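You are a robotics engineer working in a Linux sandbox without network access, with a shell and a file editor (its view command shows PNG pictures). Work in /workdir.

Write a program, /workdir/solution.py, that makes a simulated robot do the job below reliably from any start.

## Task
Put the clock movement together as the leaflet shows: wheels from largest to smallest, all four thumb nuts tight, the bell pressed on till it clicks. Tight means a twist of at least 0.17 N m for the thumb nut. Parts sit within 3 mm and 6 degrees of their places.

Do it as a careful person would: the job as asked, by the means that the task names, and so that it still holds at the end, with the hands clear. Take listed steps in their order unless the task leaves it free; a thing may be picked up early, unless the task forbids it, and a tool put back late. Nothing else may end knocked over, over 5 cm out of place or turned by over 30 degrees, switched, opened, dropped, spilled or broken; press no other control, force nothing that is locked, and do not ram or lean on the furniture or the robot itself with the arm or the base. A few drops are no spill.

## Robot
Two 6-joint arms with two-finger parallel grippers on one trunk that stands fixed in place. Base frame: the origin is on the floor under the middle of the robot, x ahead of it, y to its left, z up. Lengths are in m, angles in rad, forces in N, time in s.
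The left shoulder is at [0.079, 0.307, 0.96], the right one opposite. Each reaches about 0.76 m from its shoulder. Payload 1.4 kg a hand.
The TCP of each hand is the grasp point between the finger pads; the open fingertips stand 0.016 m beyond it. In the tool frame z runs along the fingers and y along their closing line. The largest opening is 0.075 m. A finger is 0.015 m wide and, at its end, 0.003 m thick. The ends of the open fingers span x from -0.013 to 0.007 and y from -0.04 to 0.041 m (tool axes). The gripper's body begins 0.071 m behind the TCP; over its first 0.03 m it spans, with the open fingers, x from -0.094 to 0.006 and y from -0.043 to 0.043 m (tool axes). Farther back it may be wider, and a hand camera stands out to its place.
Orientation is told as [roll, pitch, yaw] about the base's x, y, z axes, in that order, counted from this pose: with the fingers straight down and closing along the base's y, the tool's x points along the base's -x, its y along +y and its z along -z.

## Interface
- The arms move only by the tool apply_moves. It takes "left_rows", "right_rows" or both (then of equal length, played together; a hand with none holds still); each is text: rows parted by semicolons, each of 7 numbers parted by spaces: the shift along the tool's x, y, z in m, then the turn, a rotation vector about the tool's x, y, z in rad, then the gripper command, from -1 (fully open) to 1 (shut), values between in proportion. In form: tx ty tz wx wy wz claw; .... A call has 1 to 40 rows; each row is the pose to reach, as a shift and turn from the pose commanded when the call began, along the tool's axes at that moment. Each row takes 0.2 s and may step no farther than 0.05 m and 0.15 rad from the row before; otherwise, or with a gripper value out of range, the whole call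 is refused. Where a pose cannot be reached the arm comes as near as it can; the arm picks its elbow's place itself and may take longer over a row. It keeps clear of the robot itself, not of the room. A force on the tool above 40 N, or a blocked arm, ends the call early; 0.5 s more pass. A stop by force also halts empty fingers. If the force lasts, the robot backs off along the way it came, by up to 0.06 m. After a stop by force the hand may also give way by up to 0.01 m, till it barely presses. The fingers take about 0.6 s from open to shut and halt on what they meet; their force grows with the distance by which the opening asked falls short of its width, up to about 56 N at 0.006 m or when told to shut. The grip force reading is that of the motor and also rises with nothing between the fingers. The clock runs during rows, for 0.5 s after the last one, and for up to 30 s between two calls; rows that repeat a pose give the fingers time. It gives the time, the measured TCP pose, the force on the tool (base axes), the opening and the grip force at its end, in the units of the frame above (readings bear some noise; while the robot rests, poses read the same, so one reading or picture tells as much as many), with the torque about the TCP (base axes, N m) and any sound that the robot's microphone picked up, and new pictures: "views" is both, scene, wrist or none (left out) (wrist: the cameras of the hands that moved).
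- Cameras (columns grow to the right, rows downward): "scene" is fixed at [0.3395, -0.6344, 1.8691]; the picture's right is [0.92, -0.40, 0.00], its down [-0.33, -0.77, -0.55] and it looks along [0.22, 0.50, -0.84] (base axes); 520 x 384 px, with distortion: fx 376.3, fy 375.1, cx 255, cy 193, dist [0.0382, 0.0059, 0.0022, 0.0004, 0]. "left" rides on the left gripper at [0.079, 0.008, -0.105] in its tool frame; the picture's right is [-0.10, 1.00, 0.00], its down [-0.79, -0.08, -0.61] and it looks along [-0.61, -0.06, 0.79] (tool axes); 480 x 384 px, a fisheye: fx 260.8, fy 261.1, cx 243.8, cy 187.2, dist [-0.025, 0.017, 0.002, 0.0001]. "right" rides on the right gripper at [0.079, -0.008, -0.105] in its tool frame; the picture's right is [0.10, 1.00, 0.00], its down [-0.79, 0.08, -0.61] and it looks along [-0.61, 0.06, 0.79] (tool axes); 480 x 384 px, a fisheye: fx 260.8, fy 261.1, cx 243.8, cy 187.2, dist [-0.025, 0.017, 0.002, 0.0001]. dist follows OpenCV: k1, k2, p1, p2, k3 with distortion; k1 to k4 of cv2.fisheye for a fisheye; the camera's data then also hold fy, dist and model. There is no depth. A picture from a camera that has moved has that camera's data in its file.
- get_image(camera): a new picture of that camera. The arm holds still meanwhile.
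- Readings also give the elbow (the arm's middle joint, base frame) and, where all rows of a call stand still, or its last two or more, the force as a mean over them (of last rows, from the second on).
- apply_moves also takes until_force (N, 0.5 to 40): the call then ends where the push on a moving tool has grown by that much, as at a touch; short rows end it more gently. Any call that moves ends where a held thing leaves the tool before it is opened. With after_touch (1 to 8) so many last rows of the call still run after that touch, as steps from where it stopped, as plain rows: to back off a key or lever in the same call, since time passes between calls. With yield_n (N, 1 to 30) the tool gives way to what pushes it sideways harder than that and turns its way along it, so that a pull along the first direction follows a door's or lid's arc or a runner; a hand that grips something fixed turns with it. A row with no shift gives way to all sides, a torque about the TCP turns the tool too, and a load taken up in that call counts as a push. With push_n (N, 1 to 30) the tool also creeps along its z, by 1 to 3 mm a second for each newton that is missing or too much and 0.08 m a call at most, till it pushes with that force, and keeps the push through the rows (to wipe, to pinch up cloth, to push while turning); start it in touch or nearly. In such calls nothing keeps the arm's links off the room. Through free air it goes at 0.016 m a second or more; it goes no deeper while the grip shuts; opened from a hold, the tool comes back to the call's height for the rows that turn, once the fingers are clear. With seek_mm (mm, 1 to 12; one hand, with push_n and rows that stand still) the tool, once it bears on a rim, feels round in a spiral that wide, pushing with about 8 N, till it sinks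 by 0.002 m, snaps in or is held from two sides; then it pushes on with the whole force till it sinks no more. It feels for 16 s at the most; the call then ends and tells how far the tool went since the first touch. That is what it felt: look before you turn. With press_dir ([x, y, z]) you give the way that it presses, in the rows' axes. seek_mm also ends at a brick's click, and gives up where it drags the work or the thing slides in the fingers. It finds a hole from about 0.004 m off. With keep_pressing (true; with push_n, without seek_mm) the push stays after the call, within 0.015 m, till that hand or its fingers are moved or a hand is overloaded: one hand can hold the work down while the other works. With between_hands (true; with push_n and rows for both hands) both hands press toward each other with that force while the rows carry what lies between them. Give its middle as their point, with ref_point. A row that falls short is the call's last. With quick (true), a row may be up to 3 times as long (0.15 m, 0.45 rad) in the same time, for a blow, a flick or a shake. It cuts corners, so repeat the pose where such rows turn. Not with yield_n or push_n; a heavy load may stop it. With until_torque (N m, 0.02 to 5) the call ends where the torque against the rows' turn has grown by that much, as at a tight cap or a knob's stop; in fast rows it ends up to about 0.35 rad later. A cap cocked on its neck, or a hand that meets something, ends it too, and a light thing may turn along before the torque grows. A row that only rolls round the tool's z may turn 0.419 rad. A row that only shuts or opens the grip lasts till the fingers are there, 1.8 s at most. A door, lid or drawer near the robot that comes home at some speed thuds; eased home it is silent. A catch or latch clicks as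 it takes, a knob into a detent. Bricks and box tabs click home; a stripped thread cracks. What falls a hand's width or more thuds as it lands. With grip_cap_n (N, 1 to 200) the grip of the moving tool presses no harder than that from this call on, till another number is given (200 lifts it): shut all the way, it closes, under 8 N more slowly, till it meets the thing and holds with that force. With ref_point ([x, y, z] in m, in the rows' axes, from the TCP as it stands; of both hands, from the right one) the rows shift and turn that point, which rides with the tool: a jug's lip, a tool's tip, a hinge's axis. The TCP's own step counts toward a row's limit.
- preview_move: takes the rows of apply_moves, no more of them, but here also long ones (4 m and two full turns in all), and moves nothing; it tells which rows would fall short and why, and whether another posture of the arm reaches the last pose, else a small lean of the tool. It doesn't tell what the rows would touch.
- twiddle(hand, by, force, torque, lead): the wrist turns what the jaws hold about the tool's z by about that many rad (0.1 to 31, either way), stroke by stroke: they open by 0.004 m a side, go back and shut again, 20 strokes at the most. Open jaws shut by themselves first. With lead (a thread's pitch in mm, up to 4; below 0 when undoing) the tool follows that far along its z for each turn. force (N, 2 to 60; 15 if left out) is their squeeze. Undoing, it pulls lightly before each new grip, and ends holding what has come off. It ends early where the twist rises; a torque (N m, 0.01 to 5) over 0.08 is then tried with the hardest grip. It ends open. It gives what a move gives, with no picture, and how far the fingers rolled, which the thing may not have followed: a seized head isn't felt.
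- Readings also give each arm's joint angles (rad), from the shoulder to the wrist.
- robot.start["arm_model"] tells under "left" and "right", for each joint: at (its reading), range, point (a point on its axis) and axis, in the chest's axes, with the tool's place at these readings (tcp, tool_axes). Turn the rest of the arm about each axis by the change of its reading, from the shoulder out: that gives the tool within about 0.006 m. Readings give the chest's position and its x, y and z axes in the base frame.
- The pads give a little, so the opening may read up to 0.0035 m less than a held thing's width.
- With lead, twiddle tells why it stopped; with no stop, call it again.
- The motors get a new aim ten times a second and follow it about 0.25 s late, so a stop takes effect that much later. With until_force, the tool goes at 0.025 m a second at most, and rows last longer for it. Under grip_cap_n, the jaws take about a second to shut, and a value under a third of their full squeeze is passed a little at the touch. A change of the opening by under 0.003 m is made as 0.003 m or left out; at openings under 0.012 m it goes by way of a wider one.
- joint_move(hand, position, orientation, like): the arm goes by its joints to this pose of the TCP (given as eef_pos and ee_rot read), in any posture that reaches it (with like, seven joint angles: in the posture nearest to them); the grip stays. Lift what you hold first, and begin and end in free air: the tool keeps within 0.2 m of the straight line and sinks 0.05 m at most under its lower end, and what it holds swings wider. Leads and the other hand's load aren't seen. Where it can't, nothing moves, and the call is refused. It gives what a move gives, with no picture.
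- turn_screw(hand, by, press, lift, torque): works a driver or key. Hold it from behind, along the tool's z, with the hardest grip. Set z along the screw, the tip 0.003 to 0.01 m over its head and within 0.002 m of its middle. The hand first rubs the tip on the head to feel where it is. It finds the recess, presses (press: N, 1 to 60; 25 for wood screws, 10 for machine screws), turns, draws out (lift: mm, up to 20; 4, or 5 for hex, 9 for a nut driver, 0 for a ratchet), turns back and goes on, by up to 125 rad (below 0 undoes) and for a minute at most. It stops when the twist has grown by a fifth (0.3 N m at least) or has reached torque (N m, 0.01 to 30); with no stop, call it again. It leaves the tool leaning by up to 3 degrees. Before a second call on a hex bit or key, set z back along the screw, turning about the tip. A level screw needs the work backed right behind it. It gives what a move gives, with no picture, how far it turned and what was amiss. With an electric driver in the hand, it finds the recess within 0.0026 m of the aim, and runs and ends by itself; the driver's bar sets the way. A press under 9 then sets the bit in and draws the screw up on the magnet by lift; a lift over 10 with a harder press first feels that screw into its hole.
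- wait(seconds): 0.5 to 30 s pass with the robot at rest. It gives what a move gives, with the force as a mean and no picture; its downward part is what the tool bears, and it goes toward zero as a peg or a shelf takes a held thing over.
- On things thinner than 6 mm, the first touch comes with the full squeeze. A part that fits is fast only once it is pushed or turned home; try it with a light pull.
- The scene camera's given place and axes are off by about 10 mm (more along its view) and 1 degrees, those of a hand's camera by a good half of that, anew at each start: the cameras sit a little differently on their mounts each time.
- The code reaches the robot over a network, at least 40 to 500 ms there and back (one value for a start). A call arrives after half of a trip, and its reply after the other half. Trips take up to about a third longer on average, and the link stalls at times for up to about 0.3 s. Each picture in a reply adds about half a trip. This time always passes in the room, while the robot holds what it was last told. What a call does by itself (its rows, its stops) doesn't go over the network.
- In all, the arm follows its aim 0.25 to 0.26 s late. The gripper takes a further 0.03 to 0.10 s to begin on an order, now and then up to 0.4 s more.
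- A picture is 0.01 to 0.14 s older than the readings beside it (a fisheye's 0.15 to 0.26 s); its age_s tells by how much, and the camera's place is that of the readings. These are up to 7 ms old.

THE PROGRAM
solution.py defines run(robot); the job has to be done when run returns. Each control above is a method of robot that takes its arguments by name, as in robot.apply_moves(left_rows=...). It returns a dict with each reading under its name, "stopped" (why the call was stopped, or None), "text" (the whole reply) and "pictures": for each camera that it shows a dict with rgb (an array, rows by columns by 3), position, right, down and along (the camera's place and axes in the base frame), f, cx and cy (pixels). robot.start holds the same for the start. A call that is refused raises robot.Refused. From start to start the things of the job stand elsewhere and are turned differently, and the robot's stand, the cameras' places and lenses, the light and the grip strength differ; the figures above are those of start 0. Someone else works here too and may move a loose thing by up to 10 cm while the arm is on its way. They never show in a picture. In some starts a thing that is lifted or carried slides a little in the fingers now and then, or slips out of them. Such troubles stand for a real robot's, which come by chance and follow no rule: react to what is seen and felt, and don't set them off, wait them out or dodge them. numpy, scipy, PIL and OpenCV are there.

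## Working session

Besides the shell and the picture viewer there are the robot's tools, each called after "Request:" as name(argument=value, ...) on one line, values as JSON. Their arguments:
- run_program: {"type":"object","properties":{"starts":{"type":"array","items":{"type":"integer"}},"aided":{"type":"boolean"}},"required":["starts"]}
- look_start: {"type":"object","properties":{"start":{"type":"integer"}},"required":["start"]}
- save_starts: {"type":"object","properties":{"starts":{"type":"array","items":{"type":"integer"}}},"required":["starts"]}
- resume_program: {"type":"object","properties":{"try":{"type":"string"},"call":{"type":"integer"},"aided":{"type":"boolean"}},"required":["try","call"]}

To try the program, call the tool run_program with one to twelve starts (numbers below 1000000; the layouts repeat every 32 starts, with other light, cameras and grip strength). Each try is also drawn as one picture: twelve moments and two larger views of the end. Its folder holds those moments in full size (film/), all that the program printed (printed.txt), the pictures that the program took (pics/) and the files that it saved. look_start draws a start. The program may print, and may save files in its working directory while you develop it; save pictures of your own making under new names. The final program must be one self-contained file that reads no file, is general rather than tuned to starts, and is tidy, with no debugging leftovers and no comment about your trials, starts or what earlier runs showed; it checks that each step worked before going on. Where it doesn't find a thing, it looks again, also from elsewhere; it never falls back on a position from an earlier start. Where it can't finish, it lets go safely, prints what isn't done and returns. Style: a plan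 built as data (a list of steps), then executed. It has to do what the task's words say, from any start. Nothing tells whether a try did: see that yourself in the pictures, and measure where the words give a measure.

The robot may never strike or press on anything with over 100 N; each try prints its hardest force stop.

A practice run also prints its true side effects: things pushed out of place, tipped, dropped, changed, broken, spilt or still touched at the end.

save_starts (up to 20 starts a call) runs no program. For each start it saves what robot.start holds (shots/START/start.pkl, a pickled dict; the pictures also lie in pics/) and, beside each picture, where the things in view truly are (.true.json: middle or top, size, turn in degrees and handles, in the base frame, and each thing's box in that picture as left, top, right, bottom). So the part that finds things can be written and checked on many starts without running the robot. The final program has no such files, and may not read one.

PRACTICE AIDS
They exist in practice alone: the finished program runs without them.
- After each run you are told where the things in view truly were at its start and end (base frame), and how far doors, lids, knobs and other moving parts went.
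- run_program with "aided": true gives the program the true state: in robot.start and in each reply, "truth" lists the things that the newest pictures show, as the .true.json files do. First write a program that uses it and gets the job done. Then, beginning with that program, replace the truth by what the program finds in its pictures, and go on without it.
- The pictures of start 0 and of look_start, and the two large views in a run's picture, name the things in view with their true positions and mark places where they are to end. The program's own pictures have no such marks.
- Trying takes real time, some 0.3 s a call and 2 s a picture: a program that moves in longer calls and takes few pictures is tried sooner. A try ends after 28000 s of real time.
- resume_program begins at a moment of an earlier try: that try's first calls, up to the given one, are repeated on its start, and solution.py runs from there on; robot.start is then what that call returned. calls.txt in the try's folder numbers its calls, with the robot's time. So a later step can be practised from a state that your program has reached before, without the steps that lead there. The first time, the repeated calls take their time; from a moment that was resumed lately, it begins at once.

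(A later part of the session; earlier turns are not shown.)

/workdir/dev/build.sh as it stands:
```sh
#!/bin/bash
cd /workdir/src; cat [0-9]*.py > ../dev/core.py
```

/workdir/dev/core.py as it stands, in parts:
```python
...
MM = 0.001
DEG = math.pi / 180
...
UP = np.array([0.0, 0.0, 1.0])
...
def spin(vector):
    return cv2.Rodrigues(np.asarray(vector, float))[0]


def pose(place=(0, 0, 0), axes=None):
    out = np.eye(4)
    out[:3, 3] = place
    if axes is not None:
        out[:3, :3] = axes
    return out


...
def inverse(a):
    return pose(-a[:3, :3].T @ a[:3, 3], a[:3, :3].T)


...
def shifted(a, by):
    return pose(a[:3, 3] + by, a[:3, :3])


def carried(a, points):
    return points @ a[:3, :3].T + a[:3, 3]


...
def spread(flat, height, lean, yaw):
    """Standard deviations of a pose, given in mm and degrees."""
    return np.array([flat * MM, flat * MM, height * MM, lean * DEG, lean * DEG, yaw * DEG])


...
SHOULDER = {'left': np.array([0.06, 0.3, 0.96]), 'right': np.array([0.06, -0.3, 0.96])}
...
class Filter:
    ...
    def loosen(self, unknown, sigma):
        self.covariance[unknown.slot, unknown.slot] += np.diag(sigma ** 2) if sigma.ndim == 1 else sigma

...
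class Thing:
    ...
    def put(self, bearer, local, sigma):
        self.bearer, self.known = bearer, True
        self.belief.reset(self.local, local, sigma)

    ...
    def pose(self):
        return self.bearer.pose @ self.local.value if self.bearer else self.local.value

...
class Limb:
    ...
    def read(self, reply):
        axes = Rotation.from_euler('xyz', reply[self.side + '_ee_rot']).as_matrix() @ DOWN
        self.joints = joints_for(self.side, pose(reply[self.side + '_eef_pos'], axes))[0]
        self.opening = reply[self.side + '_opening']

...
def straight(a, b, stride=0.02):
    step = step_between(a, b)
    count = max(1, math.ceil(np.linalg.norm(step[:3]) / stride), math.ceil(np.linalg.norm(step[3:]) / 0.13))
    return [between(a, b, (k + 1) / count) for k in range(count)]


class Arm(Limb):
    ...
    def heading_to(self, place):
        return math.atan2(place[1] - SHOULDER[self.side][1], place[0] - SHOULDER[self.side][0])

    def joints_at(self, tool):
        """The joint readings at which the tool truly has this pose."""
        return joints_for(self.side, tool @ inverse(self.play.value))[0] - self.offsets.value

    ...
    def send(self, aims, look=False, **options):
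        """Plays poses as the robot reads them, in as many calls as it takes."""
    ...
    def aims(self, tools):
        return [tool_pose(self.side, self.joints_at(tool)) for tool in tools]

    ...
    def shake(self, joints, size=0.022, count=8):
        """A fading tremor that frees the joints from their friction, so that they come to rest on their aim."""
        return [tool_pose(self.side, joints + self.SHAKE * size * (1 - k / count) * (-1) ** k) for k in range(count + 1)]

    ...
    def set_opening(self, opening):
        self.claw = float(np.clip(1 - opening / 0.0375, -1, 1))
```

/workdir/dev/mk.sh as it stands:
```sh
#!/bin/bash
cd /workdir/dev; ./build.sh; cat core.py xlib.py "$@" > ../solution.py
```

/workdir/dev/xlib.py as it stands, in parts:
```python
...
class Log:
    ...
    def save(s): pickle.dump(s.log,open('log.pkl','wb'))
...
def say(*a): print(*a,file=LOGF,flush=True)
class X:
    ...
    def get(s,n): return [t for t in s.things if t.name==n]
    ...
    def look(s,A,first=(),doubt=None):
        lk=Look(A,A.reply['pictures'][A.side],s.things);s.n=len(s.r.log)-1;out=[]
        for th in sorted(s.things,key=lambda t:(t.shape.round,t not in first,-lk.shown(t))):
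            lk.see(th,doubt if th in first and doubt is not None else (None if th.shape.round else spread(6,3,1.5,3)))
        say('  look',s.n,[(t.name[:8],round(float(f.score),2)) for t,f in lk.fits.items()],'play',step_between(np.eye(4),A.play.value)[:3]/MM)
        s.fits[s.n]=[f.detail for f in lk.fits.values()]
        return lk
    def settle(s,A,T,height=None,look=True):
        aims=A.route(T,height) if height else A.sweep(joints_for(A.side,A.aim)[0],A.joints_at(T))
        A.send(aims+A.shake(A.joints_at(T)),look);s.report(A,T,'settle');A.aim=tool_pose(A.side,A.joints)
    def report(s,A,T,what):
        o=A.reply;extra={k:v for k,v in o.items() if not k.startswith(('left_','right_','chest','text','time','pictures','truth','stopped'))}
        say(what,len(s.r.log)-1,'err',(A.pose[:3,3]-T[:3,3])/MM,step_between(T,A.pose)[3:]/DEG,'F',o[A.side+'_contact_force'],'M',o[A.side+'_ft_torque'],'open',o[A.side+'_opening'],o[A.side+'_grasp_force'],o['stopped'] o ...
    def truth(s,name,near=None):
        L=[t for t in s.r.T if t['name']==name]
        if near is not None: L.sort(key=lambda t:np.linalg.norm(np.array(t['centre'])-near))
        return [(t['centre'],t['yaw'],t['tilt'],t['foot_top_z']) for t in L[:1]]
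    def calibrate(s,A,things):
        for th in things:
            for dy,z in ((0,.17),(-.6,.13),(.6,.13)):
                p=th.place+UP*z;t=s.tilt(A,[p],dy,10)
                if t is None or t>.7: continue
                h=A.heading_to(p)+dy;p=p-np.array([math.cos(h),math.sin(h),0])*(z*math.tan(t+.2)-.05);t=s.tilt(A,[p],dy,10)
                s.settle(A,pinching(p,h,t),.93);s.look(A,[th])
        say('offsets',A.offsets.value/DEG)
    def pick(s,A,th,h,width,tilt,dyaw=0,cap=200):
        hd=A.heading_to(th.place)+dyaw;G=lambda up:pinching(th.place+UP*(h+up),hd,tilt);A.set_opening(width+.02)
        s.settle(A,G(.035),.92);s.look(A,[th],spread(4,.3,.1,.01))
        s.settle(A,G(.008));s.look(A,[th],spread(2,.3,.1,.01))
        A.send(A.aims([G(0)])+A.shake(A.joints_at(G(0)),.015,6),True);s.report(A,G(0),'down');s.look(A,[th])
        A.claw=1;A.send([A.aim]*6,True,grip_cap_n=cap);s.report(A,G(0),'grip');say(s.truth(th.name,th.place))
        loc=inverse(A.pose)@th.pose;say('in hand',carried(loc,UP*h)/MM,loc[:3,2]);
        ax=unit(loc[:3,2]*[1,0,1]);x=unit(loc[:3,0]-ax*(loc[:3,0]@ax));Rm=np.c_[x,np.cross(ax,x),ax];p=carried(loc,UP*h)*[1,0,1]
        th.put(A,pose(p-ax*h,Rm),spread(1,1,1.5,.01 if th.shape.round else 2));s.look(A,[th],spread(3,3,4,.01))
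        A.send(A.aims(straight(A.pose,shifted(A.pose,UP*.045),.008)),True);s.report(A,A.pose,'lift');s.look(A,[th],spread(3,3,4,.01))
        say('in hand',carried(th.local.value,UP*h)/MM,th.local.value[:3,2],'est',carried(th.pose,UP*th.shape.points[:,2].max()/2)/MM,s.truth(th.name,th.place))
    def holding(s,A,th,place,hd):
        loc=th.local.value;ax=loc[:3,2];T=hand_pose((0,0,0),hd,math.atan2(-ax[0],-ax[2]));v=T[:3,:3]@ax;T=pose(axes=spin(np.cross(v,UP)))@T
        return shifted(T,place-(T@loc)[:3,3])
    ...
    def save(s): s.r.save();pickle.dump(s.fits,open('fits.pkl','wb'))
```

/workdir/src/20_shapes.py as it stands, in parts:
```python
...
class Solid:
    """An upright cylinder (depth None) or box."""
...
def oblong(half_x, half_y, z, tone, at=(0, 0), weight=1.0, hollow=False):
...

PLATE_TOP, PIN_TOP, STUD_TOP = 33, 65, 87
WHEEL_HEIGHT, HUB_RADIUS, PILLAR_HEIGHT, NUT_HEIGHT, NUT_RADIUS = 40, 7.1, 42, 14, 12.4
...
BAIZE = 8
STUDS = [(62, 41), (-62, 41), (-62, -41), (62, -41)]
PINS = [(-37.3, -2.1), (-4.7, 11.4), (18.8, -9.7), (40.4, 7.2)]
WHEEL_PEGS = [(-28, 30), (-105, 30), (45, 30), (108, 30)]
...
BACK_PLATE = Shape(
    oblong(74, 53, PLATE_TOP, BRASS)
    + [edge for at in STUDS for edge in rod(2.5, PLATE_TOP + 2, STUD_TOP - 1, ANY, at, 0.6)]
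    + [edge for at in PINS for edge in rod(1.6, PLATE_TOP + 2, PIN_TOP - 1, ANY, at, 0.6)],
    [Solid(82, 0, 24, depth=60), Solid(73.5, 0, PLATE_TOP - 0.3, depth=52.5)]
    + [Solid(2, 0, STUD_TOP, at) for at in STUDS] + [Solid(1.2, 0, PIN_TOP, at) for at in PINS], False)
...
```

```bash
cd /workdir/runs/009_start1; cut -c1-260 log.txt | sed 's/np.float64//g'
```

```text
settle 4 err [-0.29  0.15 -1.32] [-0.02  0.2  -0.09] F [1.1, -0.3, 0.0] M [-0.03, 0.0, -0.05] open 0.075 0.1  {"left joints allow a turn about the tool's z of": [2.094, -2.094]}
  look 4 [('tray', 0.85), ('clock ba', 0.75), ('large wh', 0.8), ('middle w', 0.82), ('spring b', 0.81), ('small wh', 0.7), ('blued pi', 0.83), ('blued pi', 0.82), ('blued pi', 0.83), ('blued pi', 0.82)] play [-0.12  0.07 -0.1 ]
settle 5 err [0.02 0.9  1.45] [-0.06 -0.1  -0.11] F [-1.0, -0.1, 0.2] M [0.03, 0.0, 0.01] open 0.075 0.1  {"left joints allow a turn about the tool's z of": [1.396, -2.793]}
  look 5 [('tray', 0.9), ('clock ba', 0.69), ('large wh', 0.81), ('middle w', 0.7), ('spring b', 0.8), ('small wh', 0.81), ('blued pi', 0.71), ('blued pi', 0.77), ('blued pi', 0.8)] play [0.28 0.95 0.16]
settle 6 err [-0.69 -1.32 -0.69] [-0.   -0.04  0.4 ] F [-1.6, -0.7, -0.9] M [0.01, -0.01, -0.02] open 0.075 0.0  {"left joints allow a turn about the tool's z of": [2.793, -1.396]}
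  look 6 [('tray', 0.89), ('middle w', 0.75), ('small wh', 0.7), ('spring b', 0.83), ('blued pi', 0.79), ('blued pi', 0.79), ('large wh', 0.78), ('blued pi', 0.82), ('blued pi', 0.78)] play [ 1.19 -1.59 -0.01]
settle 7 err [1.99 0.35 0.83] [-0.05 -0.25 -0.39] F [1.4, -0.4, 0.1] M [0.0, 0.02, -0.04] open 0.075 0.0  {"left joints allow a turn about the tool's z of": [2.094, -2.094]}
  look 7 [('clock ba', 0.73), ('clock fr', 0.67), ('small wh', 0.77)] play [ 0.18  0.51 -0.31]
settle 8 err [ 0.04 -0.01 -0.89] [0.24 0.25 0.03] F [-0.5, 1.1, 0.5] M [0.01, -0.01, 0.02] open 0.075 0.0  {"left joints allow a turn about the tool's z of": [1.396, -2.618]}
  look 8 [('clock ba', 0.71), ('clock fr', 0.5)] play [ 0.92  0.01 -0.66]
settle 9 err [-0.84 -0.08 -0.27] [-0.04 -0.15  0.15] F [-0.8, 0.6, -0.2] M [-0.02, 0.0, 0.01] open 0.075 0.0  {"left joints allow a turn about the tool's z of": [2.793, -1.396]}
  look 9 [('clock ba', 0.64), ('clock fr', 0.72), ('tray', 0.85), ('small wh', 0.69), ('blued pi', 0.77)] play [ 1.28 -1.15  0.06]
offsets [ 0.38  0.11 -1.05  1.69  0.64  1.48]
===== spring barrel 12.0
settle 10 err [-0.66 -0.58  0.59] [0.05 0.22 0.01] F [-1.4, 1.2, 0.2] M [-0.03, -0.03, 0.03] open 0.0345 0.1  {"left joints allow a turn about the tool's z of": [2.094, -2.094]}
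  look 10 [('tray', 0.87), ('spring b', 0.73), ('middle w', 0.72), ('large wh', 0.74), ('small wh', 0.76), ('blued pi', 0.72), ('blued pi', 0.74), ('blued pi', 0.65), ('blued pi', 0.78)] play [ 0.7  -0.15  0.97]
settle 11 err [ 0.04  0.17 -0.78] [-0.01  0.12  0.05] F [-1.3, -0.6, 0.4] M [-0.01, -0.05, 0.01] open 0.0345 0.0  {"left joints allow a turn about the tool's z of": [2.094, -2.094]}
  look 11 [('tray', 0.91), ('spring b', 0.63), ('large wh', 0.7), ('middle w', 0.61), ('small wh', 0.76), ('blued pi', 0.64), ('blued pi', 0.72), ('blued pi', 0.69)] play [ 0.77 -0.02  1.16]
down 12 err [1.33 0.18 2.86] [ 0.02 -0.56 -0.06] F [-0.8, 0.4, 0.4] M [0.0, -0.02, 0.01] open 0.0345 0.1  {"left joints allow a turn about the tool's z of": [2.094, -2.094]}
  look 12 [('tray', 0.91), ('spring b', 0.66), ('large wh', 0.74), ('middle w', 0.61), ('small wh', 0.77), ('blued pi', 0.59), ('blued pi', 0.76), ('blued pi', 0.71)] play [0.3  0.27 0.64]
grip 13 err [1.56 0.92 3.26] [-0.07 -0.49 -0.12] F [-0.1, 1.2, 0.9] M [0.06, 0.01, -0.02] open 0.0133 55.2  {"left joints allow a turn about the tool's z of": [2.094, -2.094]}
[([0.456, 0.327, 0.788], -84.0, 0, [0.768, 0.808])]
in hand [ 2.44 -0.77 14.82] [-0.21  0.   -0.98]
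  look 13 [('tray', 0.91), ('spring b', 0.7), ('large wh', 0.74), ('middle w', 0.61), ('small wh', 0.74), ('blued pi', 0.57), ('blued pi', 0.76), ('blued pi', 0.74)] play [ 0.26 -0.05  0.5 ]
lift 14 err [0. 0. 0.] [0. 0. 0.] F [-0.2, 0.1, -3.1] M [0.03, -0.02, 0.01] open 0.0133 55.3  {"left joints allow a turn about the tool's z of": [2.094, -2.094]}
  look 14 [('tray', 0.9), ('spring b', 0.69), ('middle w', 0.76), ('large wh', 0.78), ('small wh', 0.75), ('blued pi', 0.74), ('blued pi', 0.78), ('blued pi', 0.7), ('blued pi', 0.72)] play [ 0.85 -0.46  1.99]
in hand [ 2.57 -0.37 14.55] [-0.21  0.01 -0.98] est [451.04 327.98 819.47] [([0.451, 0.327, 0.82], -84.0, 1, [0.799, 0.841])]
settle 15 err [ 0.27  0.53 -1.44] [-0.07  0.06 -0.04] F [0.3, 1.1, -0.5] M [-0.01, 0.01, 0.0] open 0.0133 54.6  {"left joints allow a turn about the tool's z of": [2.094, -2.094]}
  look 15 [('clock fr', 0.61), ('clock ba', 0.7), ('spring b', 0.52), ('small wh', 0.64), ('blued pi', 0.72)] play [-0.14 -0.95 -0.63]
hover err [ 0.16 -0.18  1.74] [-0.24 -0.11 57.3 ] [([0.374, 0.063, 0.849], -125.0, 1, [0.829, 0.87])]
settle 16 err [-0.69 -0.07 -0.25] [-0.11  0.1   0.07] F [-0.3, -1.2, -1.2] M [0.01, -0.02, 0.01] open 0.0133 54.9  {"left joints allow a turn about the tool's z of": [2.094, -2.094]}
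  look 16 [('clock fr', 0.6), ('clock ba', 0.69), ('spring b', 0.52), ('small wh', 0.7), ('blued pi', 0.75)] play [-0.3  -0.85 -0.59]
hover err [-0.6  -0.23  0.02] [-0.08 -0.09 57.3 ] [([0.374, 0.063, 0.848], -125.0, 1, [0.827, 0.868])]
settle 17 err [-0.54  0.09 -2.57] [ 0.03  0.17 -0.12] F [-0.5, -0.6, -1.3] M [0.0, 0.0, -0.01] open 0.0133 55.1  {"left joints allow a turn about the tool's z of": [2.094, -2.094]}
  look 17 [('clock fr', 0.6), ('clock ba', 0.73), ('spring b', 0.52), ('small wh', 0.67), ('blued pi', 0.74)] play [-0.02 -0.6  -0.4 ]
hover err [-0.86  0.35 -2.66] [ 0.13 -0.02 57.3 ] [([0.374, 0.064, 0.845], -125.0, 1, [0.824, 0.865])]
settle 18 err [-0.59  1.24 -1.25] [-0.03  0.29  0.06] F [0.4, -1.3, -1.5] M [-0.01, 0.0, -0.04] open 0.0133 55.8  {"left joints allow a turn about the tool's z of": [2.094, -2.094]}
  look 18 [('clock fr', 0.58), ('clock ba', 0.74), ('spring b', 0.55), ('small wh', 0.71), ('blued pi', 0.76)] play [ 0.07 -0.57 -0.2 ]
hover err [-1.    1.33 -1.41] [ 0.27 -0.19 57.29] [([0.374, 0.065, 0.846], -125.0, 1, [0.825, 0.867])]
settle 19 err [0.87 0.13 0.47] [-0.03 -0.02  0.12] F [-0.1, 0.4, -2.9] M [-0.02, -0.04, 0.01] open 0.0133 54.8  {"left joints allow a turn about the tool's z of": [2.094, -2.094]}
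down 36 20 err [ 0.87 -0.58  2.26] [-0.03 -0.13  0.12] F [1.4, -1.1, -0.8] M [0.01, 0.01, 0.01] open 0.0133 54.6  {"left joints allow a turn about the tool's z of": [2.094, -2.094]}
down 34 21 err [ 1.08 -0.69  4.25] [-0.09 -0.24  0.12] F [1.3, 0.1, -0.7] M [0.01, 0.01, -0.02] open 0.0133 54.6  {"left joints allow a turn about the tool's z of": [2.094, -2.094]}
down 32 22 err [ 1.29 -1.2   5.23] [-0.1  -0.36  0.12] F [1.1, -0.1, -0.9] M [-0.02, 0.02, 0.0] open 0.0133 54.8  {"left joints allow a turn about the tool's z of": [2.094, -2.094]}
down 30 23 err [ 0.51 -0.23  4.83] [-0.09 -0.24  0.12] F [1.0, 0.1, -0.7] M [0.01, -0.02, -0.01] open 0.0133 55.5  {"left joints allow a turn about the tool's z of": [2.094, -2.094]}
down 28 24 err [ 0.5  -0.24  6.83] [-0.09 -0.24  0.12] F [0.0, -0.9, 0.8] M [0.02, 0.01, -0.01] open 0.0133 55.5  {"left joints allow a turn about the tool's z of": [2.094, -2.094]}
down 26 25 err [-0.09 -0.76  7.93] [ 0.14 -0.25  0.12] F [0.7, -0.3, 0.1] M [0.03, 0.06, -0.01] open 0.0133 54.6  {"left joints allow a turn about the tool's z of": [2.094, -2.094]}
down 22 26 err [-0.06 -0.6   8.6 ] [ 0.25 -0.42 -0.1 ] F [-2.4, 1.0, -0.9] M [-0.02, -0.02, 0.01] open 0.0133 54.9  {"left joints allow a turn about the tool's z of": [2.094, -2.094]}
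down 16 27 err [-0.51 -1.66  7.76] [ 0.34 -0.37  0.01] F [0.4, 0.2, -0.8] M [-0.03, 0.06, 0.0] open 0.0133 55.3  {"left joints allow a turn about the tool's z of": [2.094, -2.094]}
down 10 28 err [-0.27 -1.61  8.31] [ 0.34 -0.37  0.01] F [-0.3, 0.4, 0.8] M [-0.02, 0.04, -0.04] open 0.0133 54.8  {"left joints allow a turn about the tool's z of": [2.094, -2.094]}
down 4 29 err [-0.53 -2.07  7.97] [ 0.36 -0.31  0.12] F [0.6, 0.2, -1.2] M [0.01, 0.02, -0.05] open 0.0133 55.7  {"left joints allow a turn about the tool's z of": [2.094, -2.094]}
down 0 30 err [-0.1  -1.41  8.24] [ 0.34 -0.37  0.01] F [0.1, 0.2, -1.4] M [-0.01, 0.04, -0.02] open 0.0133 54.5  {"left joints allow a turn about the tool's z of": [2.094, -2.094]}
down -3 31 err [ 0.32 -1.04  8.21] [ 0.26 -0.37 -0.1 ] F [-0.1, -0.6, 0.0] M [0.01, 0.05, 0.0] open 0.0133 55.0  {"left joints allow a turn about the tool's z of": [2.094, -2.094]}
open 32 err [ 1.52 -1.92  5.48] [ 0.42 -0.71 -0.1 ] F [1.3, -0.2, 0.1] M [-0.01, 0.04, -0.01] open 0.0262 0.0  {"left joints allow a turn about the tool's z of": [2.094, -2.094]}
[([0.375, 0.063, 0.811], -125.0, 0, [0.791, 0.831])] [([0.375, 0.027, 0.803], -91.0, 0, [0.76, 0.847])] [0.37 0.06 0.81]
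settle 33 err [ 1.05 -0.92  6.15] [ 0.01 -0.97 -0.05] F [-0.3, -0.3, 0.2] M [-0.02, 0.01, -0.01] open 0.0262 0.1  {"left joints allow a turn about the tool's z of": [2.094, -2.094]}
  look 33 [('clock fr', 0.59), ('clock ba', 0.71), ('spring b', 0.6), ('small wh', 0.7), ('blued pi', 0.74)] play [-0.48  0.4  -0.52]
[([0.375, 0.063, 0.811], -125.0, 0, [0.791, 0.831])] [-36.57  -2.02  33.06]
===== large wheel 12.0
settle 34 err [-0.74 -0.75 -0.15] [-0.03  0.04 -0.11] F [0.1, 0.5, 0.3] M [-0.02, 0.0, 0.01] open 0.0343 0.1  {"left joints allow a turn about the tool's z of": [2.094, -2.094]}
  look 34 [('tray', 0.9), ('large wh', 0.77), ('middle w', 0.67), ('blued pi', 0.73), ('blued pi', 0.69), ('blued pi', 0.64)] play [-0.26  0.22  0.14]
settle 35 err [ 1.45  0.43 -0.17] [ 0.09 -0.15 -0.07] F [0.0, 0.4, 1.0] M [0.0, -0.01, 0.04] open 0.0343 0.0  {"left joints allow a turn about the tool's z of": [2.094, -2.094]}
  look 35 [('tray', 0.91), ('large wh', 0.72), ('blued pi', 0.62), ('blued pi', 0.72), ('middle w', 0.65)] play [-0.05  0.2   0.63]
down 36 err [-0.71 -0.28  1.12] [-0.05  0.06  0.15] F [-0.4, -0.3, 0.3] M [0.0, 0.0, 0.0] open 0.0343 0.1  {"left joints allow a turn about the tool's z of": [2.094, -2.094]}
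  look 36 [('tray', 0.92), ('large wh', 0.71), ('blued pi', 0.57), ('blued pi', 0.69), ('middle w', 0.72)] play [-0.08  0.45  0.61]
grip 37 err [-0.78  0.52  1.01] [-0.02 -0.02  0.02] F [1.3, -0.1, -0.6] M [0.0, 0.0, -0.03] open 0.0126 54.7  {"left joints allow a turn about the tool's z of": [2.094, -2.094]}
[([0.447, 0.404, 0.788], -84.0, 0, [0.768, 0.808])]
in hand [-0.31 -0.73 13.1 ] [-0.21 -0.   -0.98]
  look 37 [('tray', 0.92), ('large wh', 0.7), ('blued pi', 0.58), ('blued pi', 0.73), ('middle w', 0.7)] play [-0.07 -0.04  0.68]
lift 38 err [0. 0. 0.] [0. 0. 0.] F [-1.6, -0.8, -2.2] M [0.03, -0.05, -0.03] open 0.0 39.1 stopped in row 6 (left hand): the held thing left the tool; the commanded pose is now the measured one {"left joints allow a turn about the tool's z of": [2.094, -2.094
  look 38 [('tray', 0.9), ('large wh', 0.08), ('middle w', 0.72), ('blued pi', 0.77), ('blued pi', 0.71), ('blued pi', 0.68)] play [0.95 0.27 3.24]
in hand [-0.23 -0.26 13.06] [-0.2  -0.   -0.98] est [444.47 405.78 819.29] [([0.447, 0.404, 0.788], -94.0, 0, [0.768, 0.808])]
settle 39 err [-0.69  0.9  -0.03] [ 0.04 -0.02 -0.06] F [0.0, 1.7, 0.2] M [-0.02, -0.03, -0.01] open 0.0 39.5  {"left joints allow a turn about the tool's z of": [2.094, -2.094]}
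  look 39 [('clock fr', 0.61), ('clock ba', 0.74), ('large wh', 0.07), ('spring b', 0.57), ('small wh', 0.68), ('copper b', 0.48)] play [-1.27 -0.46 -1.1 ]
hover err [ 0.03 -0.69  5.21] [ 0.19 -0.33 57.29] [([0.447, 0.404, 0.788], -94.0, 0, [0.768, 0.808])]
settle 40 err [ 0.22 -0.36 -0.7 ] [0.04 0.18 0.03] F [-2.9, 1.4, -0.3] M [0.0, 0.0, 0.0] open 0.0 39.5  {"left joints allow a turn about the tool's z of": [2.094, -2.094]}
  look 40 [('clock fr', 0.6), ('clock ba', 0.71), ('large wh', 0.04), ('spring b', 0.54), ('small wh', 0.65), ('copper b', 0.42)] play [-0.56 -0.35 -1.  ]
hover err [-0.19 -0.01 -0.58] [-0.1  -0.03 57.3 ] [([0.447, 0.404, 0.788], -94.0, 0, [0.768, 0.808])]
settle 41 err [ 0.15 -0.25 -1.36] [-0.23  0.17  0.1 ] F [-0.3, -0.7, -0.9] M [0.01, 0.02, -0.01] open 0.0 39.4  {"left joints allow a turn about the tool's z of": [2.094, -2.094]}
try dy 3 42 err [ 0.43  2.66 -3.34] [-0.04 -0.46 -0.01] F [1.3, -0.5, 0.2] M [0.04, 0.0, -0.03] open 0.0 39.4  {"left joints allow a turn about the tool's z of": [2.094, -2.094]}
5
right_grasp_force: 0.1
right_joint angles: [-0.66, -0.035, 0.0, 1.852, 1.234, 1.567, -0.068]
right_elbow: [0.069, -0.3069, 1.2242]
left joints allow a turn about the tool's z of: [2.094, -2.094]
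chest position: [-0.0, -0.0002, 0.9599]
chest axes: [[1.0, 0.0, 0.0], [0.0, 1.0, 0.0], [0.0, 0.0, 1.0]] [([0.447, 0.404, 0.788], -94.0, 0, [0.768, 0.808])]
up 43 err [ 0.07  1.34 -2.89] [ 0.   -0.18  0.16] F [-1.4, 1.7, -0.6] M [0.01, -0.03, 0.0] open 0.0 39.2  {"left joints allow a turn about the tool's z of": [2.094, -2.094]}
settle 44 err [-0.07  0.39  1.55] [ 0.23  0.05 -0.12] F [0.3, 0.0, 0.3] M [0.01, 0.02, -0.02] open 0.0 38.8  {"left joints allow a turn about the tool's z of": [2.094, -2.094]}
settle 45 err [-0.25 -0.44 -0.47] [ 0.05 -0.06  0.1 ] F [0.3, -0.8, 0.7] M [-0.01, 0.0, -0.02] open 0.0 39.6  {"left joints allow a turn about the tool's z of": [2.094, -2.094]}
try dy 2 46 err [ 0.73  0.97 -2.66] [ 0.   -0.86 -0.  ] F [0.8, 0.2, 1.5] M [-0.02, 0.03, -0.03] open 0.0 39.0  {"left joints allow a turn about the tool's z of": [2.094, -2.094]}
5
right_grasp_force: 0.1
right_joint angles: [-0.66, -0.035, 0.0, 1.852, 1.234, 1.567, -0.068]
right_elbow: [0.069, -0.3069, 1.2242]
left joints allow a turn about the tool's z of: [2.094, -2.094]
chest position: [-0.0, -0.0002, 0.9599]
chest axes: [[1.0, 0.0, 0.0], [0.0, 1.0, 0.0], [0.0, 0.0, 1.0]] [([0.447, 0.404, 0.788], -94.0, 0, [0.768, 0.808])]
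up 47 err [-0.63  0.65 -2.19] [-0.   -0.23  0.16] F [-0.1, 0.0, -0.7] M [-0.03, -0.05, -0.02] open 0.0 39.5  {"left joints allow a turn about the tool's z of": [2.094, -2.094]}
settle 48 err [1.14 0.28 0.41] [-0.09 -0.34 -0.23] F [0.3, 0.1, -0.6] M [-0.01, 0.0, -0.01] open 0.0 39.1  {"left joints allow a turn about the tool's z of": [2.094, -2.094]}
settle 49 err [-1.25  0.56 -1.15] [0.   0.34 0.1 ] F [-0.6, -0.3, -0.7] M [-0.03, -0.01, -0.04] open 0.0 40.0  {"left joints allow a turn about the tool's z of": [2.094, -2.094]}
try dy 1 50 err [ 1.99 -0.68  0.25] [-0.03 -0.75  0.11] F [0.3, -0.3, 0.5] M [0.03, 0.01, 0.01] open 0.0 39.1  {"left joints allow a turn about the tool's z of": [2.094, -2.094]}
5
right_grasp_force: 0.1
right_joint angles: [-0.66, -0.035, 0.0, 1.852, 1.234, 1.567, -0.068]
right_elbow: [0.069, -0.3069, 1.2242]
left joints allow a turn about the tool's z of: [2.094, -2.094]
chest position: [-0.0, -0.0002, 0.9599]
chest axes: [[1.0, 0.0, 0.0], [0.0, 1.0, 0.0], [0.0, 0.0, 1.0]] [([0.447, 0.404, 0.788], -94.0, 0, [0.768, 0.808])]
up 51 err [ 0.16  1.05 -2.79] [-0.03 -0.06 -0.01] F [0.5, -1.0, -1.6] M [0.02, 0.0, 0.0] open 0.0 39.4  {"left joints allow a turn about the tool's z of": [2.094, -2.094]}
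settle 52 err [ 1.34 -0.51 -0.4 ] [-0.1  -0.23 -0.01] F [0.0, -0.2, -1.0] M [-0.01, 0.0, 0.01] open 0.0 39.5  {"left joints allow a turn about the tool's z of": [2.094, -2.094]}
settle 53 err [-0.17 -0.31  0.44] [ 0.26  0.16 -0.01] F [1.0, -1.9, -0.2] M [0.03, 0.02, -0.01] open 0.0 39.4  {"left joints allow a turn about the tool's z of": [2.094, -2.094]}
try dy 0 54 err [ 0.71 -0.89 -1.35] [-0.02 -0.57  0.11] F [0.9, -0.6, -0.2] M [0.02, 0.05, 0.03] open 0.0 39.1  {"left joints allow a turn about the tool's z of": [2.094, -2.094]}
5
right_grasp_force: 0.1
right_joint angles: [-0.66, -0.035, 0.0, 1.852, 1.234, 1.567, -0.068]
right_elbow: [0.069, -0.3069, 1.2242]
left joints allow a turn about the tool's z of: [2.094, -2.094]
chest position: [-0.0, -0.0002, 0.9599]
chest axes: [[1.0, 0.0, 0.0], [0.0, 1.0, 0.0], [0.0, 0.0, 1.0]] [([0.447, 0.404, 0.788], -94.0, 0, [0.768, 0.808])]
up 55 err [-2.72  1.92 -4.55] [0.01 0.51 0.1 ] F [0.2, 0.9, -1.2] M [-0.02, 0.0, -0.04] open 0.0 38.9  {"left joints allow a turn about the tool's z of": [2.094, -2.094]}
settle 56 err [-0.35  0.86 -1.37] [-0.18  0.06 -0.18] F [0.1, 0.1, -0.2] M [0.0, 0.01, -0.03] open 0.0 39.8  {"left joints allow a turn about the tool's z of": [2.094, -2.094]}
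settle 57 err [-0.18 -0.3   2.04] [-0.17  0.06  0.16] F [0.8, 0.4, 0.4] M [0.02, 0.0, -0.03] open 0.0 39.1  {"left joints allow a turn about the tool's z of": [2.094, -2.094]}
in 58 err [ 0.42 -0.52 15.06] [-0.02 -0.57  0.11] F [-0.6, 0.3, 0.5] M [0.01, -0.02, 0.01] open 0.0 39.8 stopped in row 14 (left hand): the force on the tool changed by as much as was asked; the commanded pose now lies on the row's line, as far along as the to
open 59 err [ 0.02 -1.02 15.06] [ 0.   -0.57  0.22] F [-1.1, -0.2, 0.7] M [0.01, 0.04, -0.02] open 0.026 0.0  {"left joints allow a turn about the tool's z of": [2.094, -2.094]}
[([0.447, 0.404, 0.788], -94.0, 0, [0.768, 0.808])] [([0.375, 0.027, 0.803], -91.0, 0, [0.76, 0.847])] [0.39 0.03 0.81]
settle 60 err [-0.98  0.43 -4.15] [0.32 0.73 0.05] F [-1.5, -0.5, -0.6] M [0.02, 0.01, 0.0] open 0.026 0.1  {"left joints allow a turn about the tool's z of": [2.094, -2.094]}
  look 60 [('clock fr', 0.57), ('clock ba', 0.7), ('large wh', 0.1), ('small wh', 0.75), ('spring b', 0.59)] play [-0.66 -0.22 -0.67]
[([0.447, 0.404, 0.788], -94.0, 0, [0.768, 0.808])] [-4.7 11.4 33. ]
===== middle wheel 12.0
settle 61 err [ 1.33 -0.74  2.53] [ 0.22 -0.62 -0.22] F [0.5, 0.0, 0.7] M [0.03, 0.04, -0.01] open 0.034 0.0  {"left joints allow a turn about the tool's z of": [2.094, -2.094]}
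  look 61 [('tray', 0.83), ('middle w', 0.74), ('small wh', 0.71), ('blued pi', 0.77), ('blued pi', 0.64)] play [-0.39 -0.45 -0.06]
settle 62 err [-1.3   0.22 -1.02] [-0.11  0.23 -0.  ] F [-0.6, 0.3, -0.4] M [0.02, -0.01, 0.0] open 0.034 0.0  {"left joints allow a turn about the tool's z of": [2.094, -2.094]}
  look 62 [('tray', 0.85), ('middle w', 0.6), ('small wh', 0.69), ('blued pi', 0.69), ('blued pi', 0.7), ('blued pi', 0.78)] play [-0.    0.18  0.1 ]
down 63 err [ 1.06 -0.55  2.59] [ 0.17 -0.39  0.12] F [-0.6, 0.7, 0.0] M [-0.03, 0.01, -0.02] open 0.034 0.1  {"left joints allow a turn about the tool's z of": [2.094, -2.094]}
  look 63 [('tray', 0.9), ('middle w', 0.6), ('small wh', 0.65), ('blued pi', 0.7), ('blued pi', 0.74)] play [-0.04  0.6   0.03]
grip 64 err [1.21 0.05 2.77] [ 0.12 -0.35  0.21] F [-2.4, 0.5, -0.5] M [-0.04, -0.03, 0.01] open 0.0122 54.8  {"left joints allow a turn about the tool's z of": [2.094, -2.094]}
[([0.464, 0.254, 0.788], -78.0, 0, [0.768, 0.808])]
in hand [ 1.9  -0.19 14.44] [-0.21 -0.   -0.98]
  look 64 [('tray', 0.89), ('middle w', 0.7), ('small wh', 0.63), ('blued pi', 0.69), ('blued pi', 0.74)] play [-0.    0.49  0.08]
lift 65 err [0. 0. 0.] [0. 0. 0.] F [-0.8, 0.3, -1.2] M [-0.01, -0.01, 0.01] open 0.012 54.4  {"left joints allow a turn about the tool's z of": [2.094, -2.094]}
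  look 65 [('tray', 0.82), ('middle w', 0.66), ('small wh', 0.71), ('blued pi', 0.77), ('blued pi', 0.67)] play [0.75 0.41 1.79]
in hand [ 2.18 -0.31 14.18] [-0.22 -0.   -0.98] est [461.41 254.81 821.49] [([0.461, 0.255, 0.822], -77.0, 1, [0.801, 0.842])]
settle 66 err [0.05 0.17 0.46] [-0.08  0.07 -0.  ] F [-1.5, 0.8, -0.5] M [-0.02, -0.01, 0.0] open 0.012 54.9  {"left joints allow a turn about the tool's z of": [2.094, -2.094]}
  look 66 [('clock fr', 0.59), ('clock ba', 0.67), ('middle w', 0.58), ('large wh', 0.07), ('spring b', 0.64)] play [-0.31 -0.54 -0.99]
hover err [-0.6  -0.86  3.69] [ 0.14 -0.08 57.3 ] [([0.366, 0.007, 0.85], -115.0, 1, [0.83, 0.87])]
settle 67 err [-1.05  0.24 -0.31] [ 0.09  0.21 -0.04] F [-0.4, 0.3, -1.0] M [0.0, 0.01, -0.01] open 0.012 55.3  {"left joints allow a turn about the tool's z of": [2.094, -2.094]}
  look 67 [('clock fr', 0.64), ('clock ba', 0.71), ('middle w', 0.6), ('large wh', 0.11), ('spring b', 0.67)] play [ 0.16 -0.16 -0.09]
hover err [-1.69  0.36 -0.45] [-0.28 -0.24 57.29] [([0.365, 0.008, 0.846], -115.0, 0, [0.826, 0.866])]
settle 68 err [ 0.67 -0.73 -1.46] [ 0.16 -0.05  0.31] F [1.6, -0.4, -0.6] M [-0.02, 0.02, 0.0] open 0.012 55.0  {"left joints allow a turn about the tool's z of": [2.094, -2.094]}
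  look 68 [('clock fr', 0.64), ('clock ba', 0.74), ('middle w', 0.63), ('large wh', 0.07), ('spring b', 0.66), ('copper b', 0.62)] play [-0.18 -0.39 -0.23]
hover err [ 0.74 -3.71 -2.42] [ 1.16  1.42 57.27] [([0.367, 0.007, 0.845], -115.0, 0, [0.825, 0.865])]
settle 69 err [ 0.01  0.45 -0.51] [ 0.07  0.05 -0.07] F [1.2, -0.8, -0.9] M [0.01, 0.01, -0.04] open 0.012 55.1  {"left joints allow a turn about the tool's z of": [2.094, -2.094]}
  look 69 [('clock fr', 0.63), ('clock ba', 0.7), ('middle w', 0.53), ('large wh', 0.1), ('spring b', 0.63)] play [0.02 0.08 0.24]
hover err [ 0.29  0.97 -1.13] [ 0.03 -0.11 57.3 ] [([0.366, 0.011, 0.847], -114.0, 2, [0.826, 0.867])]
settle 70 err [-0.5   1.1   0.39] [-0.22  0.11 -0.19] F [-0.1, -0.8, -0.7] M [-0.03, -0.01, -0.03] open 0.012 55.1  {"left joints allow a turn about the tool's z of": [2.094, -2.094]}
settle 71 err [ 0.42 -0.95  0.45] [ 0.   -0.13  0.03] F [0.0, 0.0, -0.7] M [0.01, 0.03, 0.03] open 0.012 54.9  {"left joints allow a turn about the tool's z of": [2.094, -2.094]}
seek 72 err [ 2.94 -2.   33.81] [ 0.13 -0.48  0.13] F [-2.0, 3.2, 5.4] M [0.01, 0.12, -0.01] open 0.012 54.9  {"left joints allow a turn about the tool's z of": [2.094, -2.094], 'the left tool went since the first touch': [0.0017, -0.0008, 0.0]}
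17.399999999999977 ontact_force: [-0.7, 0.2, -0.2]
right_mean force: [0.05, 0.0, -0.03]
right_ft_torque: [-0.02, -0.01, 0.0]
right_opening: 0.075
right_grasp_force: 0.1
right_joint angles: [-0.66, -0.035, 0.0, 1.852, 1.234, 1.567, -0.068]
right_elbow: [0.069, -0.3069, 1.2242]
left joints allow a turn about the tool's z of: [2.094, -2.094]
the left tool went since the first touch: [0.0017, -0.0008, 0.0]
chest position: [-0.0001, -0.0002, 0.9599]
chest axes: [[1.0, 0.0, 0.0001], [0.0, 1.0, 0.0], [-0.0001, 0.0, 1.0]]
open 73 err [ 2.43 -0.7  35.02] [ 0.25 -0.42  0.13] F [-0.8, 1.0, 0.2] M [0.01, 0.01, -0.01] open 0.026 0.2  {"left joints allow a turn about the tool's z of": [2.094, -2.094]}
[([0.404, -0.002, 0.808], -107.0, 123, [0.782, 0.833])] [([0.375, 0.027, 0.803], -91.0, 0, [0.76, 0.847])] [0.37 0.   0.81]
settle 74 err [  2.44  -4.72 -17.72] [-0.17  0.12 -0.22] F [-0.7, -0.3, -0.1] M [0.01, 0.03, -0.02] open 0.026 0.0  {"left joints allow a turn about the tool's z of": [2.094, -2.094]}
  look 74 [('clock fr', 0.65), ('clock ba', 0.67), ('middle w', 0.23), ('large wh', 0.11), ('spring b', 0.7), ('small wh', 0.51)] play [-0.52  0.31 -0.16]
[([0.404, -0.002, 0.808], -107.0, 123, [0.782, 0.833])] [18.8 -9.7 33. ]
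===== small wheel 12.0
settle 75 err [ 0.04 -1.45  0.85] [ 0.18 -0.06  0.37] F [0.1, -0.1, 0.0] M [0.01, 0.0, -0.01] open 0.034 0.0  {"left joints allow a turn about the tool's z of": [2.094, -2.094]}
  look 75 [('tray', 0.94), ('clock ba', 0.72), ('small wh', 0.59), ('blued pi', 0.66), ('spring b', 0.68)] play [-0.68  0.16  0.89]
settle 76 err [-0.56 -0.07  0.13] [ 0.02  0.07 -0.1 ] F [-1.3, -0.2, -0.8] M [0.01, 0.01, -0.01] open 0.034 0.0  {"left joints allow a turn about the tool's z of": [2.094, -2.094]}
  look 76 [('tray', 0.94), ('small wh', 0.62), ('blued pi', 0.69)] play [-0.15  0.14  0.68]
down 77 err [ 1.64 -0.06  2.48] [-0.17 -0.46  0.13] F [-1.1, 0.3, 0.3] M [-0.01, 0.01, 0.0] open 0.034 0.1  {"left joints allow a turn about the tool's z of": [2.094, -2.094]}
  look 77 [('tray', 0.94), ('small wh', 0.65), ('blued pi', 0.7)] play [-0.13  0.41  0.41]
grip 78 err [1.88 0.59 2.76] [ 0.08 -0.42  0.02] F [-1.1, 0.3, 0.6] M [-0.01, 0.03, 0.02] open 0.012 54.8  {"left joints allow a turn about the tool's z of": [2.094, -2.094]}
[([0.471, 0.193, 0.788], -84.0, 0, [0.768, 0.808])]
in hand [ 2.3  -1.03 14.34] [-0.22 -0.   -0.98]
  look 78 [('tray', 0.94), ('small wh', 0.66), ('blued pi', 0.71)] play [-0.18  0.3   0.25]
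lift 79 err [0. 0. 0.] [0. 0. 0.] F [-2.0, 1.0, -1.5] M [-0.05, -0.04, 0.04] open 0.012 55.6  {"left joints allow a turn about the tool's z of": [2.094, -2.094]}
  look 79 [('tray', 0.94), ('clock ba', 0.7), ('small wh', 0.61), ('blued pi', 0.67), ('spring b', 0.65)] play [-0.2  -0.63  2.1 ]
in hand [ 2.25 -0.68 14.71] [-0.3   0.06 -0.95] est [467.75 191.38 820.2 ] [([0.467, 0.193, 0.821], -83.0, 2, [0.801, 0.841])]
settle 80 err [ 0.37  0.82 -1.59] [-0.04  0.23 -0.14] F [1.0, 0.5, 0.7] M [-0.02, -0.01, 0.0] open 0.012 55.4  {"left joints allow a turn about the tool's z of": [2.094, -2.094]}
  look 80 [('clock fr', 0.62), ('clock ba', 0.64), ('small wh', 0.67), ('middle w', 0.15), ('large wh', 0.09), ('copper b', 0.71), ('spring b', 0.79)] play [ 0.09 -0.11 -0.68]
hover err [-0.11  1.92  1.22] [-0.55  0.02 57.29] [([0.384, -0.011, 0.848], -113.0, 6, [0.826, 0.869])]
settle 81 err [-0.52  0.18  1.02] [-0.03  0.1   0.23] F [-0.9, 0.6, 0.0] M [0.02, 0.01, -0.02] open 0.012 54.8  {"left joints allow a turn about the tool's z of": [2.094, -2.094]}
  look 81 [('clock fr', 0.63), ('clock ba', 0.7), ('small wh', 0.71), ('middle w', 0.16), ('large wh', 0.09), ('copper b', 0.82), ('spring b', 0.79)] play [-0.03  0.24 -0.54]
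hover err [-0.08  0.34  1.19] [-0.3   0.38 57.29] [([0.384, -0.012, 0.847], -113.0, 5, [0.826, 0.869])]
settle 82 err [0.34 0.06 0.26] [-0.08 -0.14  0.09] F [0.9, -0.2, 0.1] M [0.03, 0.01, -0.02] open 0.012 55.0  {"left joints allow a turn about the tool's z of": [2.094, -2.094]}
seek 83 err [ 8.21  5.42 11.56] [ 0.99 -4.27 -0.59] F [0.2, -1.1, 4.9] M [-0.04, 0.07, 0.0] open 0.012 54.8  {"left joints allow a turn about the tool's z of": [2.094, -2.094], 'the left tool went since the first touch': [0.0014, 0.0045, 0.0002]}
19.19999999999999 contact_force: [0.4, 0.9, 0.4]
right_mean force: [0.0, -0.01, -0.03]
right_ft_torque: [0.02, 0.0, 0.01]
right_opening: 0.075
right_grasp_force: 0.1
right_joint angles: [-0.66, -0.035, 0.0, 1.852, 1.234, 1.567, -0.068]
right_elbow: [0.069, -0.3069, 1.2242]
left joints allow a turn about the tool's z of: [2.094, -2.094]
the left tool went since the first touch: [0.0014, 0.0045, 0.0002]
chest position: [-0.0001, -0.0002, 0.9599]
chest axes: [[1.0, 0.0, 0.0001], [0.0, 1.0, 0.0], [-0.0001, 0.0, 1.0]]
open 84 err [ 3.24 13.36 -0.72] [ 0.76 -1.58 -0.37] F [-0.9, -1.7, 0.4] M [-0.02, -0.01, -0.03] open 0.026 0.6  {"left joints allow a turn about the tool's z of": [2.094, -2.094]}
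[([0.392, -0.027, 0.803], -139.0, 73, [0.78, 0.826])] [([0.375, 0.027, 0.803], -91.0, 0, [0.76, 0.847])] [ 0.38 -0.02  0.81]
settle 85 err [ -5.24  13.87 -19.03] [-0.98  4.18  0.6 ] F [0.6, -0.4, 0.1] M [-0.03, 0.0, 0.01] open 0.026 0.1  {"left joints allow a turn about the tool's z of": [2.094, -2.094]}
  look 85 [('clock fr', 0.57), ('clock ba', 0.67), ('small wh', 0.4), ('middle w', 0.26), ('spring b', 0.65), ('large wh', 0.25)] play [ 0.06 -0.5  -0.45]
[([0.392, -0.027, 0.803], -139.0, 73, [0.78, 0.826])] [40.4  7.2 33. ]
```

```bash
cd /workdir/src; python3 - <<'E'
s=open('20_shapes.py').read()
s=s.replace("= 33, 65, 87","= 31, 63, 87").replace("oblong(74, 53,","oblong(73.3, 52.5,").replace("Solid(73.5, 0, PLATE_TOP - 0.3, depth=52.5)","Solid(73, 0, PLATE_TOP - 0.3, depth=52)")
s=s.replace("[(62, 41), (-62, 41), (-62, -41), (62, -41)]","[(61.4, 40.6), (-61.4, 40.6), (-61.4, -40.6), (61.4, -40.6)]")
s=s.replace("[(-37.3, -2.1), (-4.7, 11.4), (18.8, -9.7), (40.4, 7.2)]","[(-36.9, -2.2), (-4.7, 11.1), (18.5, -9.8), (39.8, 7.0)]")
open('20_shapes.py','w').write(s)
s=open('../dev/xlib.py').read()
s=s.replace("not k.startswith(('left_','right_','chest'","not k.startswith(('left_','right_','left joints','right joints','chest'").replace("o['stopped'] or ''","(o['stopped'] or '')[:90]")
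s=s.replace("[(t.name[:8],round(float(f.score),2)) for t,f in lk.fits.items()]","' '.join(f'{t.name[0]}{t.name.split()[-1][0]}{t.name[6:7]}:{f.score:.2f}' for t,f in lk.fits.items())")
s=s.replace("""        say('in hand',carried(th.local.value""","""        if A.opening<.003:
            th.put(None,was,spread(3,.3,.1,.01 if th.shape.round else 5));say('SLIPPED');return s.pick(A,th,h,width,tilt,dyaw,cap)
        say('in hand',carried(th.local.value""").replace("        loc=inverse(A.pose)@th.pose;","        was=th.pose;loc=inverse(A.pose)@th.pose;")
s=s.replace("A.send(A.aims([G(0)])+A.shake(A.joints_at(G(0)),.015,6),True)","A.send(A.aims([G(0)])+A.shake(A.joints_at(G(-.001)),.02,8),True)").replace("shifted(A.pose,UP*.045),.008)","shifted(A.pose,UP*.05),.008)")
open('../dev/xlib.py','w').write(s)
E
cd ../dev; cat > x2.py <<'E'
def run(robot):
    x=X(robot);A=x.L;rng=np.random.default_rng(1);OUT=[]
    try:
        x.calibrate(A,[x.tray,x.plate])
        near=int(np.argmin([np.linalg.norm(carried(x.plate.pose,np.array([*s,0])*MM)-SHOULDER['left']) for s in STUDS]))
        for name,h,at,top in [('spring barrel',.0245,PINS[0],32),('small wheel',.035,PINS[3],32),('blued pillar',.034,STUDS[near],56)]:
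            th=x.get(name)[0];pin=lambda up:carried(x.plate.pose,np.array([*at,PLATE_TOP+top+up])*MM)
            tilt=x.tilt(A,[th.place+UP*.08,pin(55)],0,12);say('=====',name,tilt/DEG)
            x.pick(A,th,h,.015,tilt);hd=A.heading_to(pin(0));T=lambda up,d=(0,0):x.holding(A,th,pin(up)+[d[0]*MM,d[1]*MM,0],hd)
            x.settle(A,T(15),.95);x.look(A,[th],spread(3,3,4,.01));Rh=spin(-UP*hd)
            for i,r in enumerate([0,.7,1.2,1.6,2,2.5,3,3.5]*2):
                a=rng.uniform(0,6.28);d=(r*math.cos(a),r*math.sin(a));x.settle(A,T(14,d),look=False);e0=Rh@(th.place-pin(0))/MM
                A.send(A.aims(straight(T(14,d),T(-4,d),.003)),True);x.look(A,[th],spread(2,2,3,.01));e1=Rh@(th.place-pin(0))/MM
                A.send(A.aims(straight(T(-4,d),T(-14,d),.002)),True);x.look(A,[th],spread(2,2,3,.01));e2=Rh@(th.place-pin(0))/MM;tr=x.truth(name,th.place)
                say('TRIAL',name[:6],Rh[:2,:2]@d,e0,e1,e2,'r %.1f'%np.hypot(*e1[:2]),'IN ' if e2[2]<-3 else 'out',A.reply['left_contact_force'],tr[0][2:] if tr else '',th.pose[:2,2]/DEG)
                A.send(A.aims(straight(T(-14,d),T(20,d),.005)))
                if A.opening<.003: return
            for i in range(4):
                x.settle(A,T(14),look=False);A.send(A.aims(straight(T(14),T(-14),.003)))
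                if (th.place-pin(0))[2]<-.003: break
                A.send(A.aims(straight(T(-14),T(20),.005)))
            else: return
            A.send(A.aims(straight(T(-14),T(-top-9),.004)),True);x.report(A,T(-top),'seated');A.set_opening(.026);A.send([A.aim]*3,True);say('SEAT',x.truth(name,th.place),x.truth('clock back plate'))
            th.put(x.plate,pose(np.array([*at,PLATE_TOP])*MM),spread(.4,1,.5,.01));x.B.loosen(x.plate.local,spread(2,0,0,1));A.send(A.aims(straight(A.pose,shifted(A.pose,UP*.05))))
    finally: x.save()
E
./mk.sh x2.py
```

```text
(no output)
```

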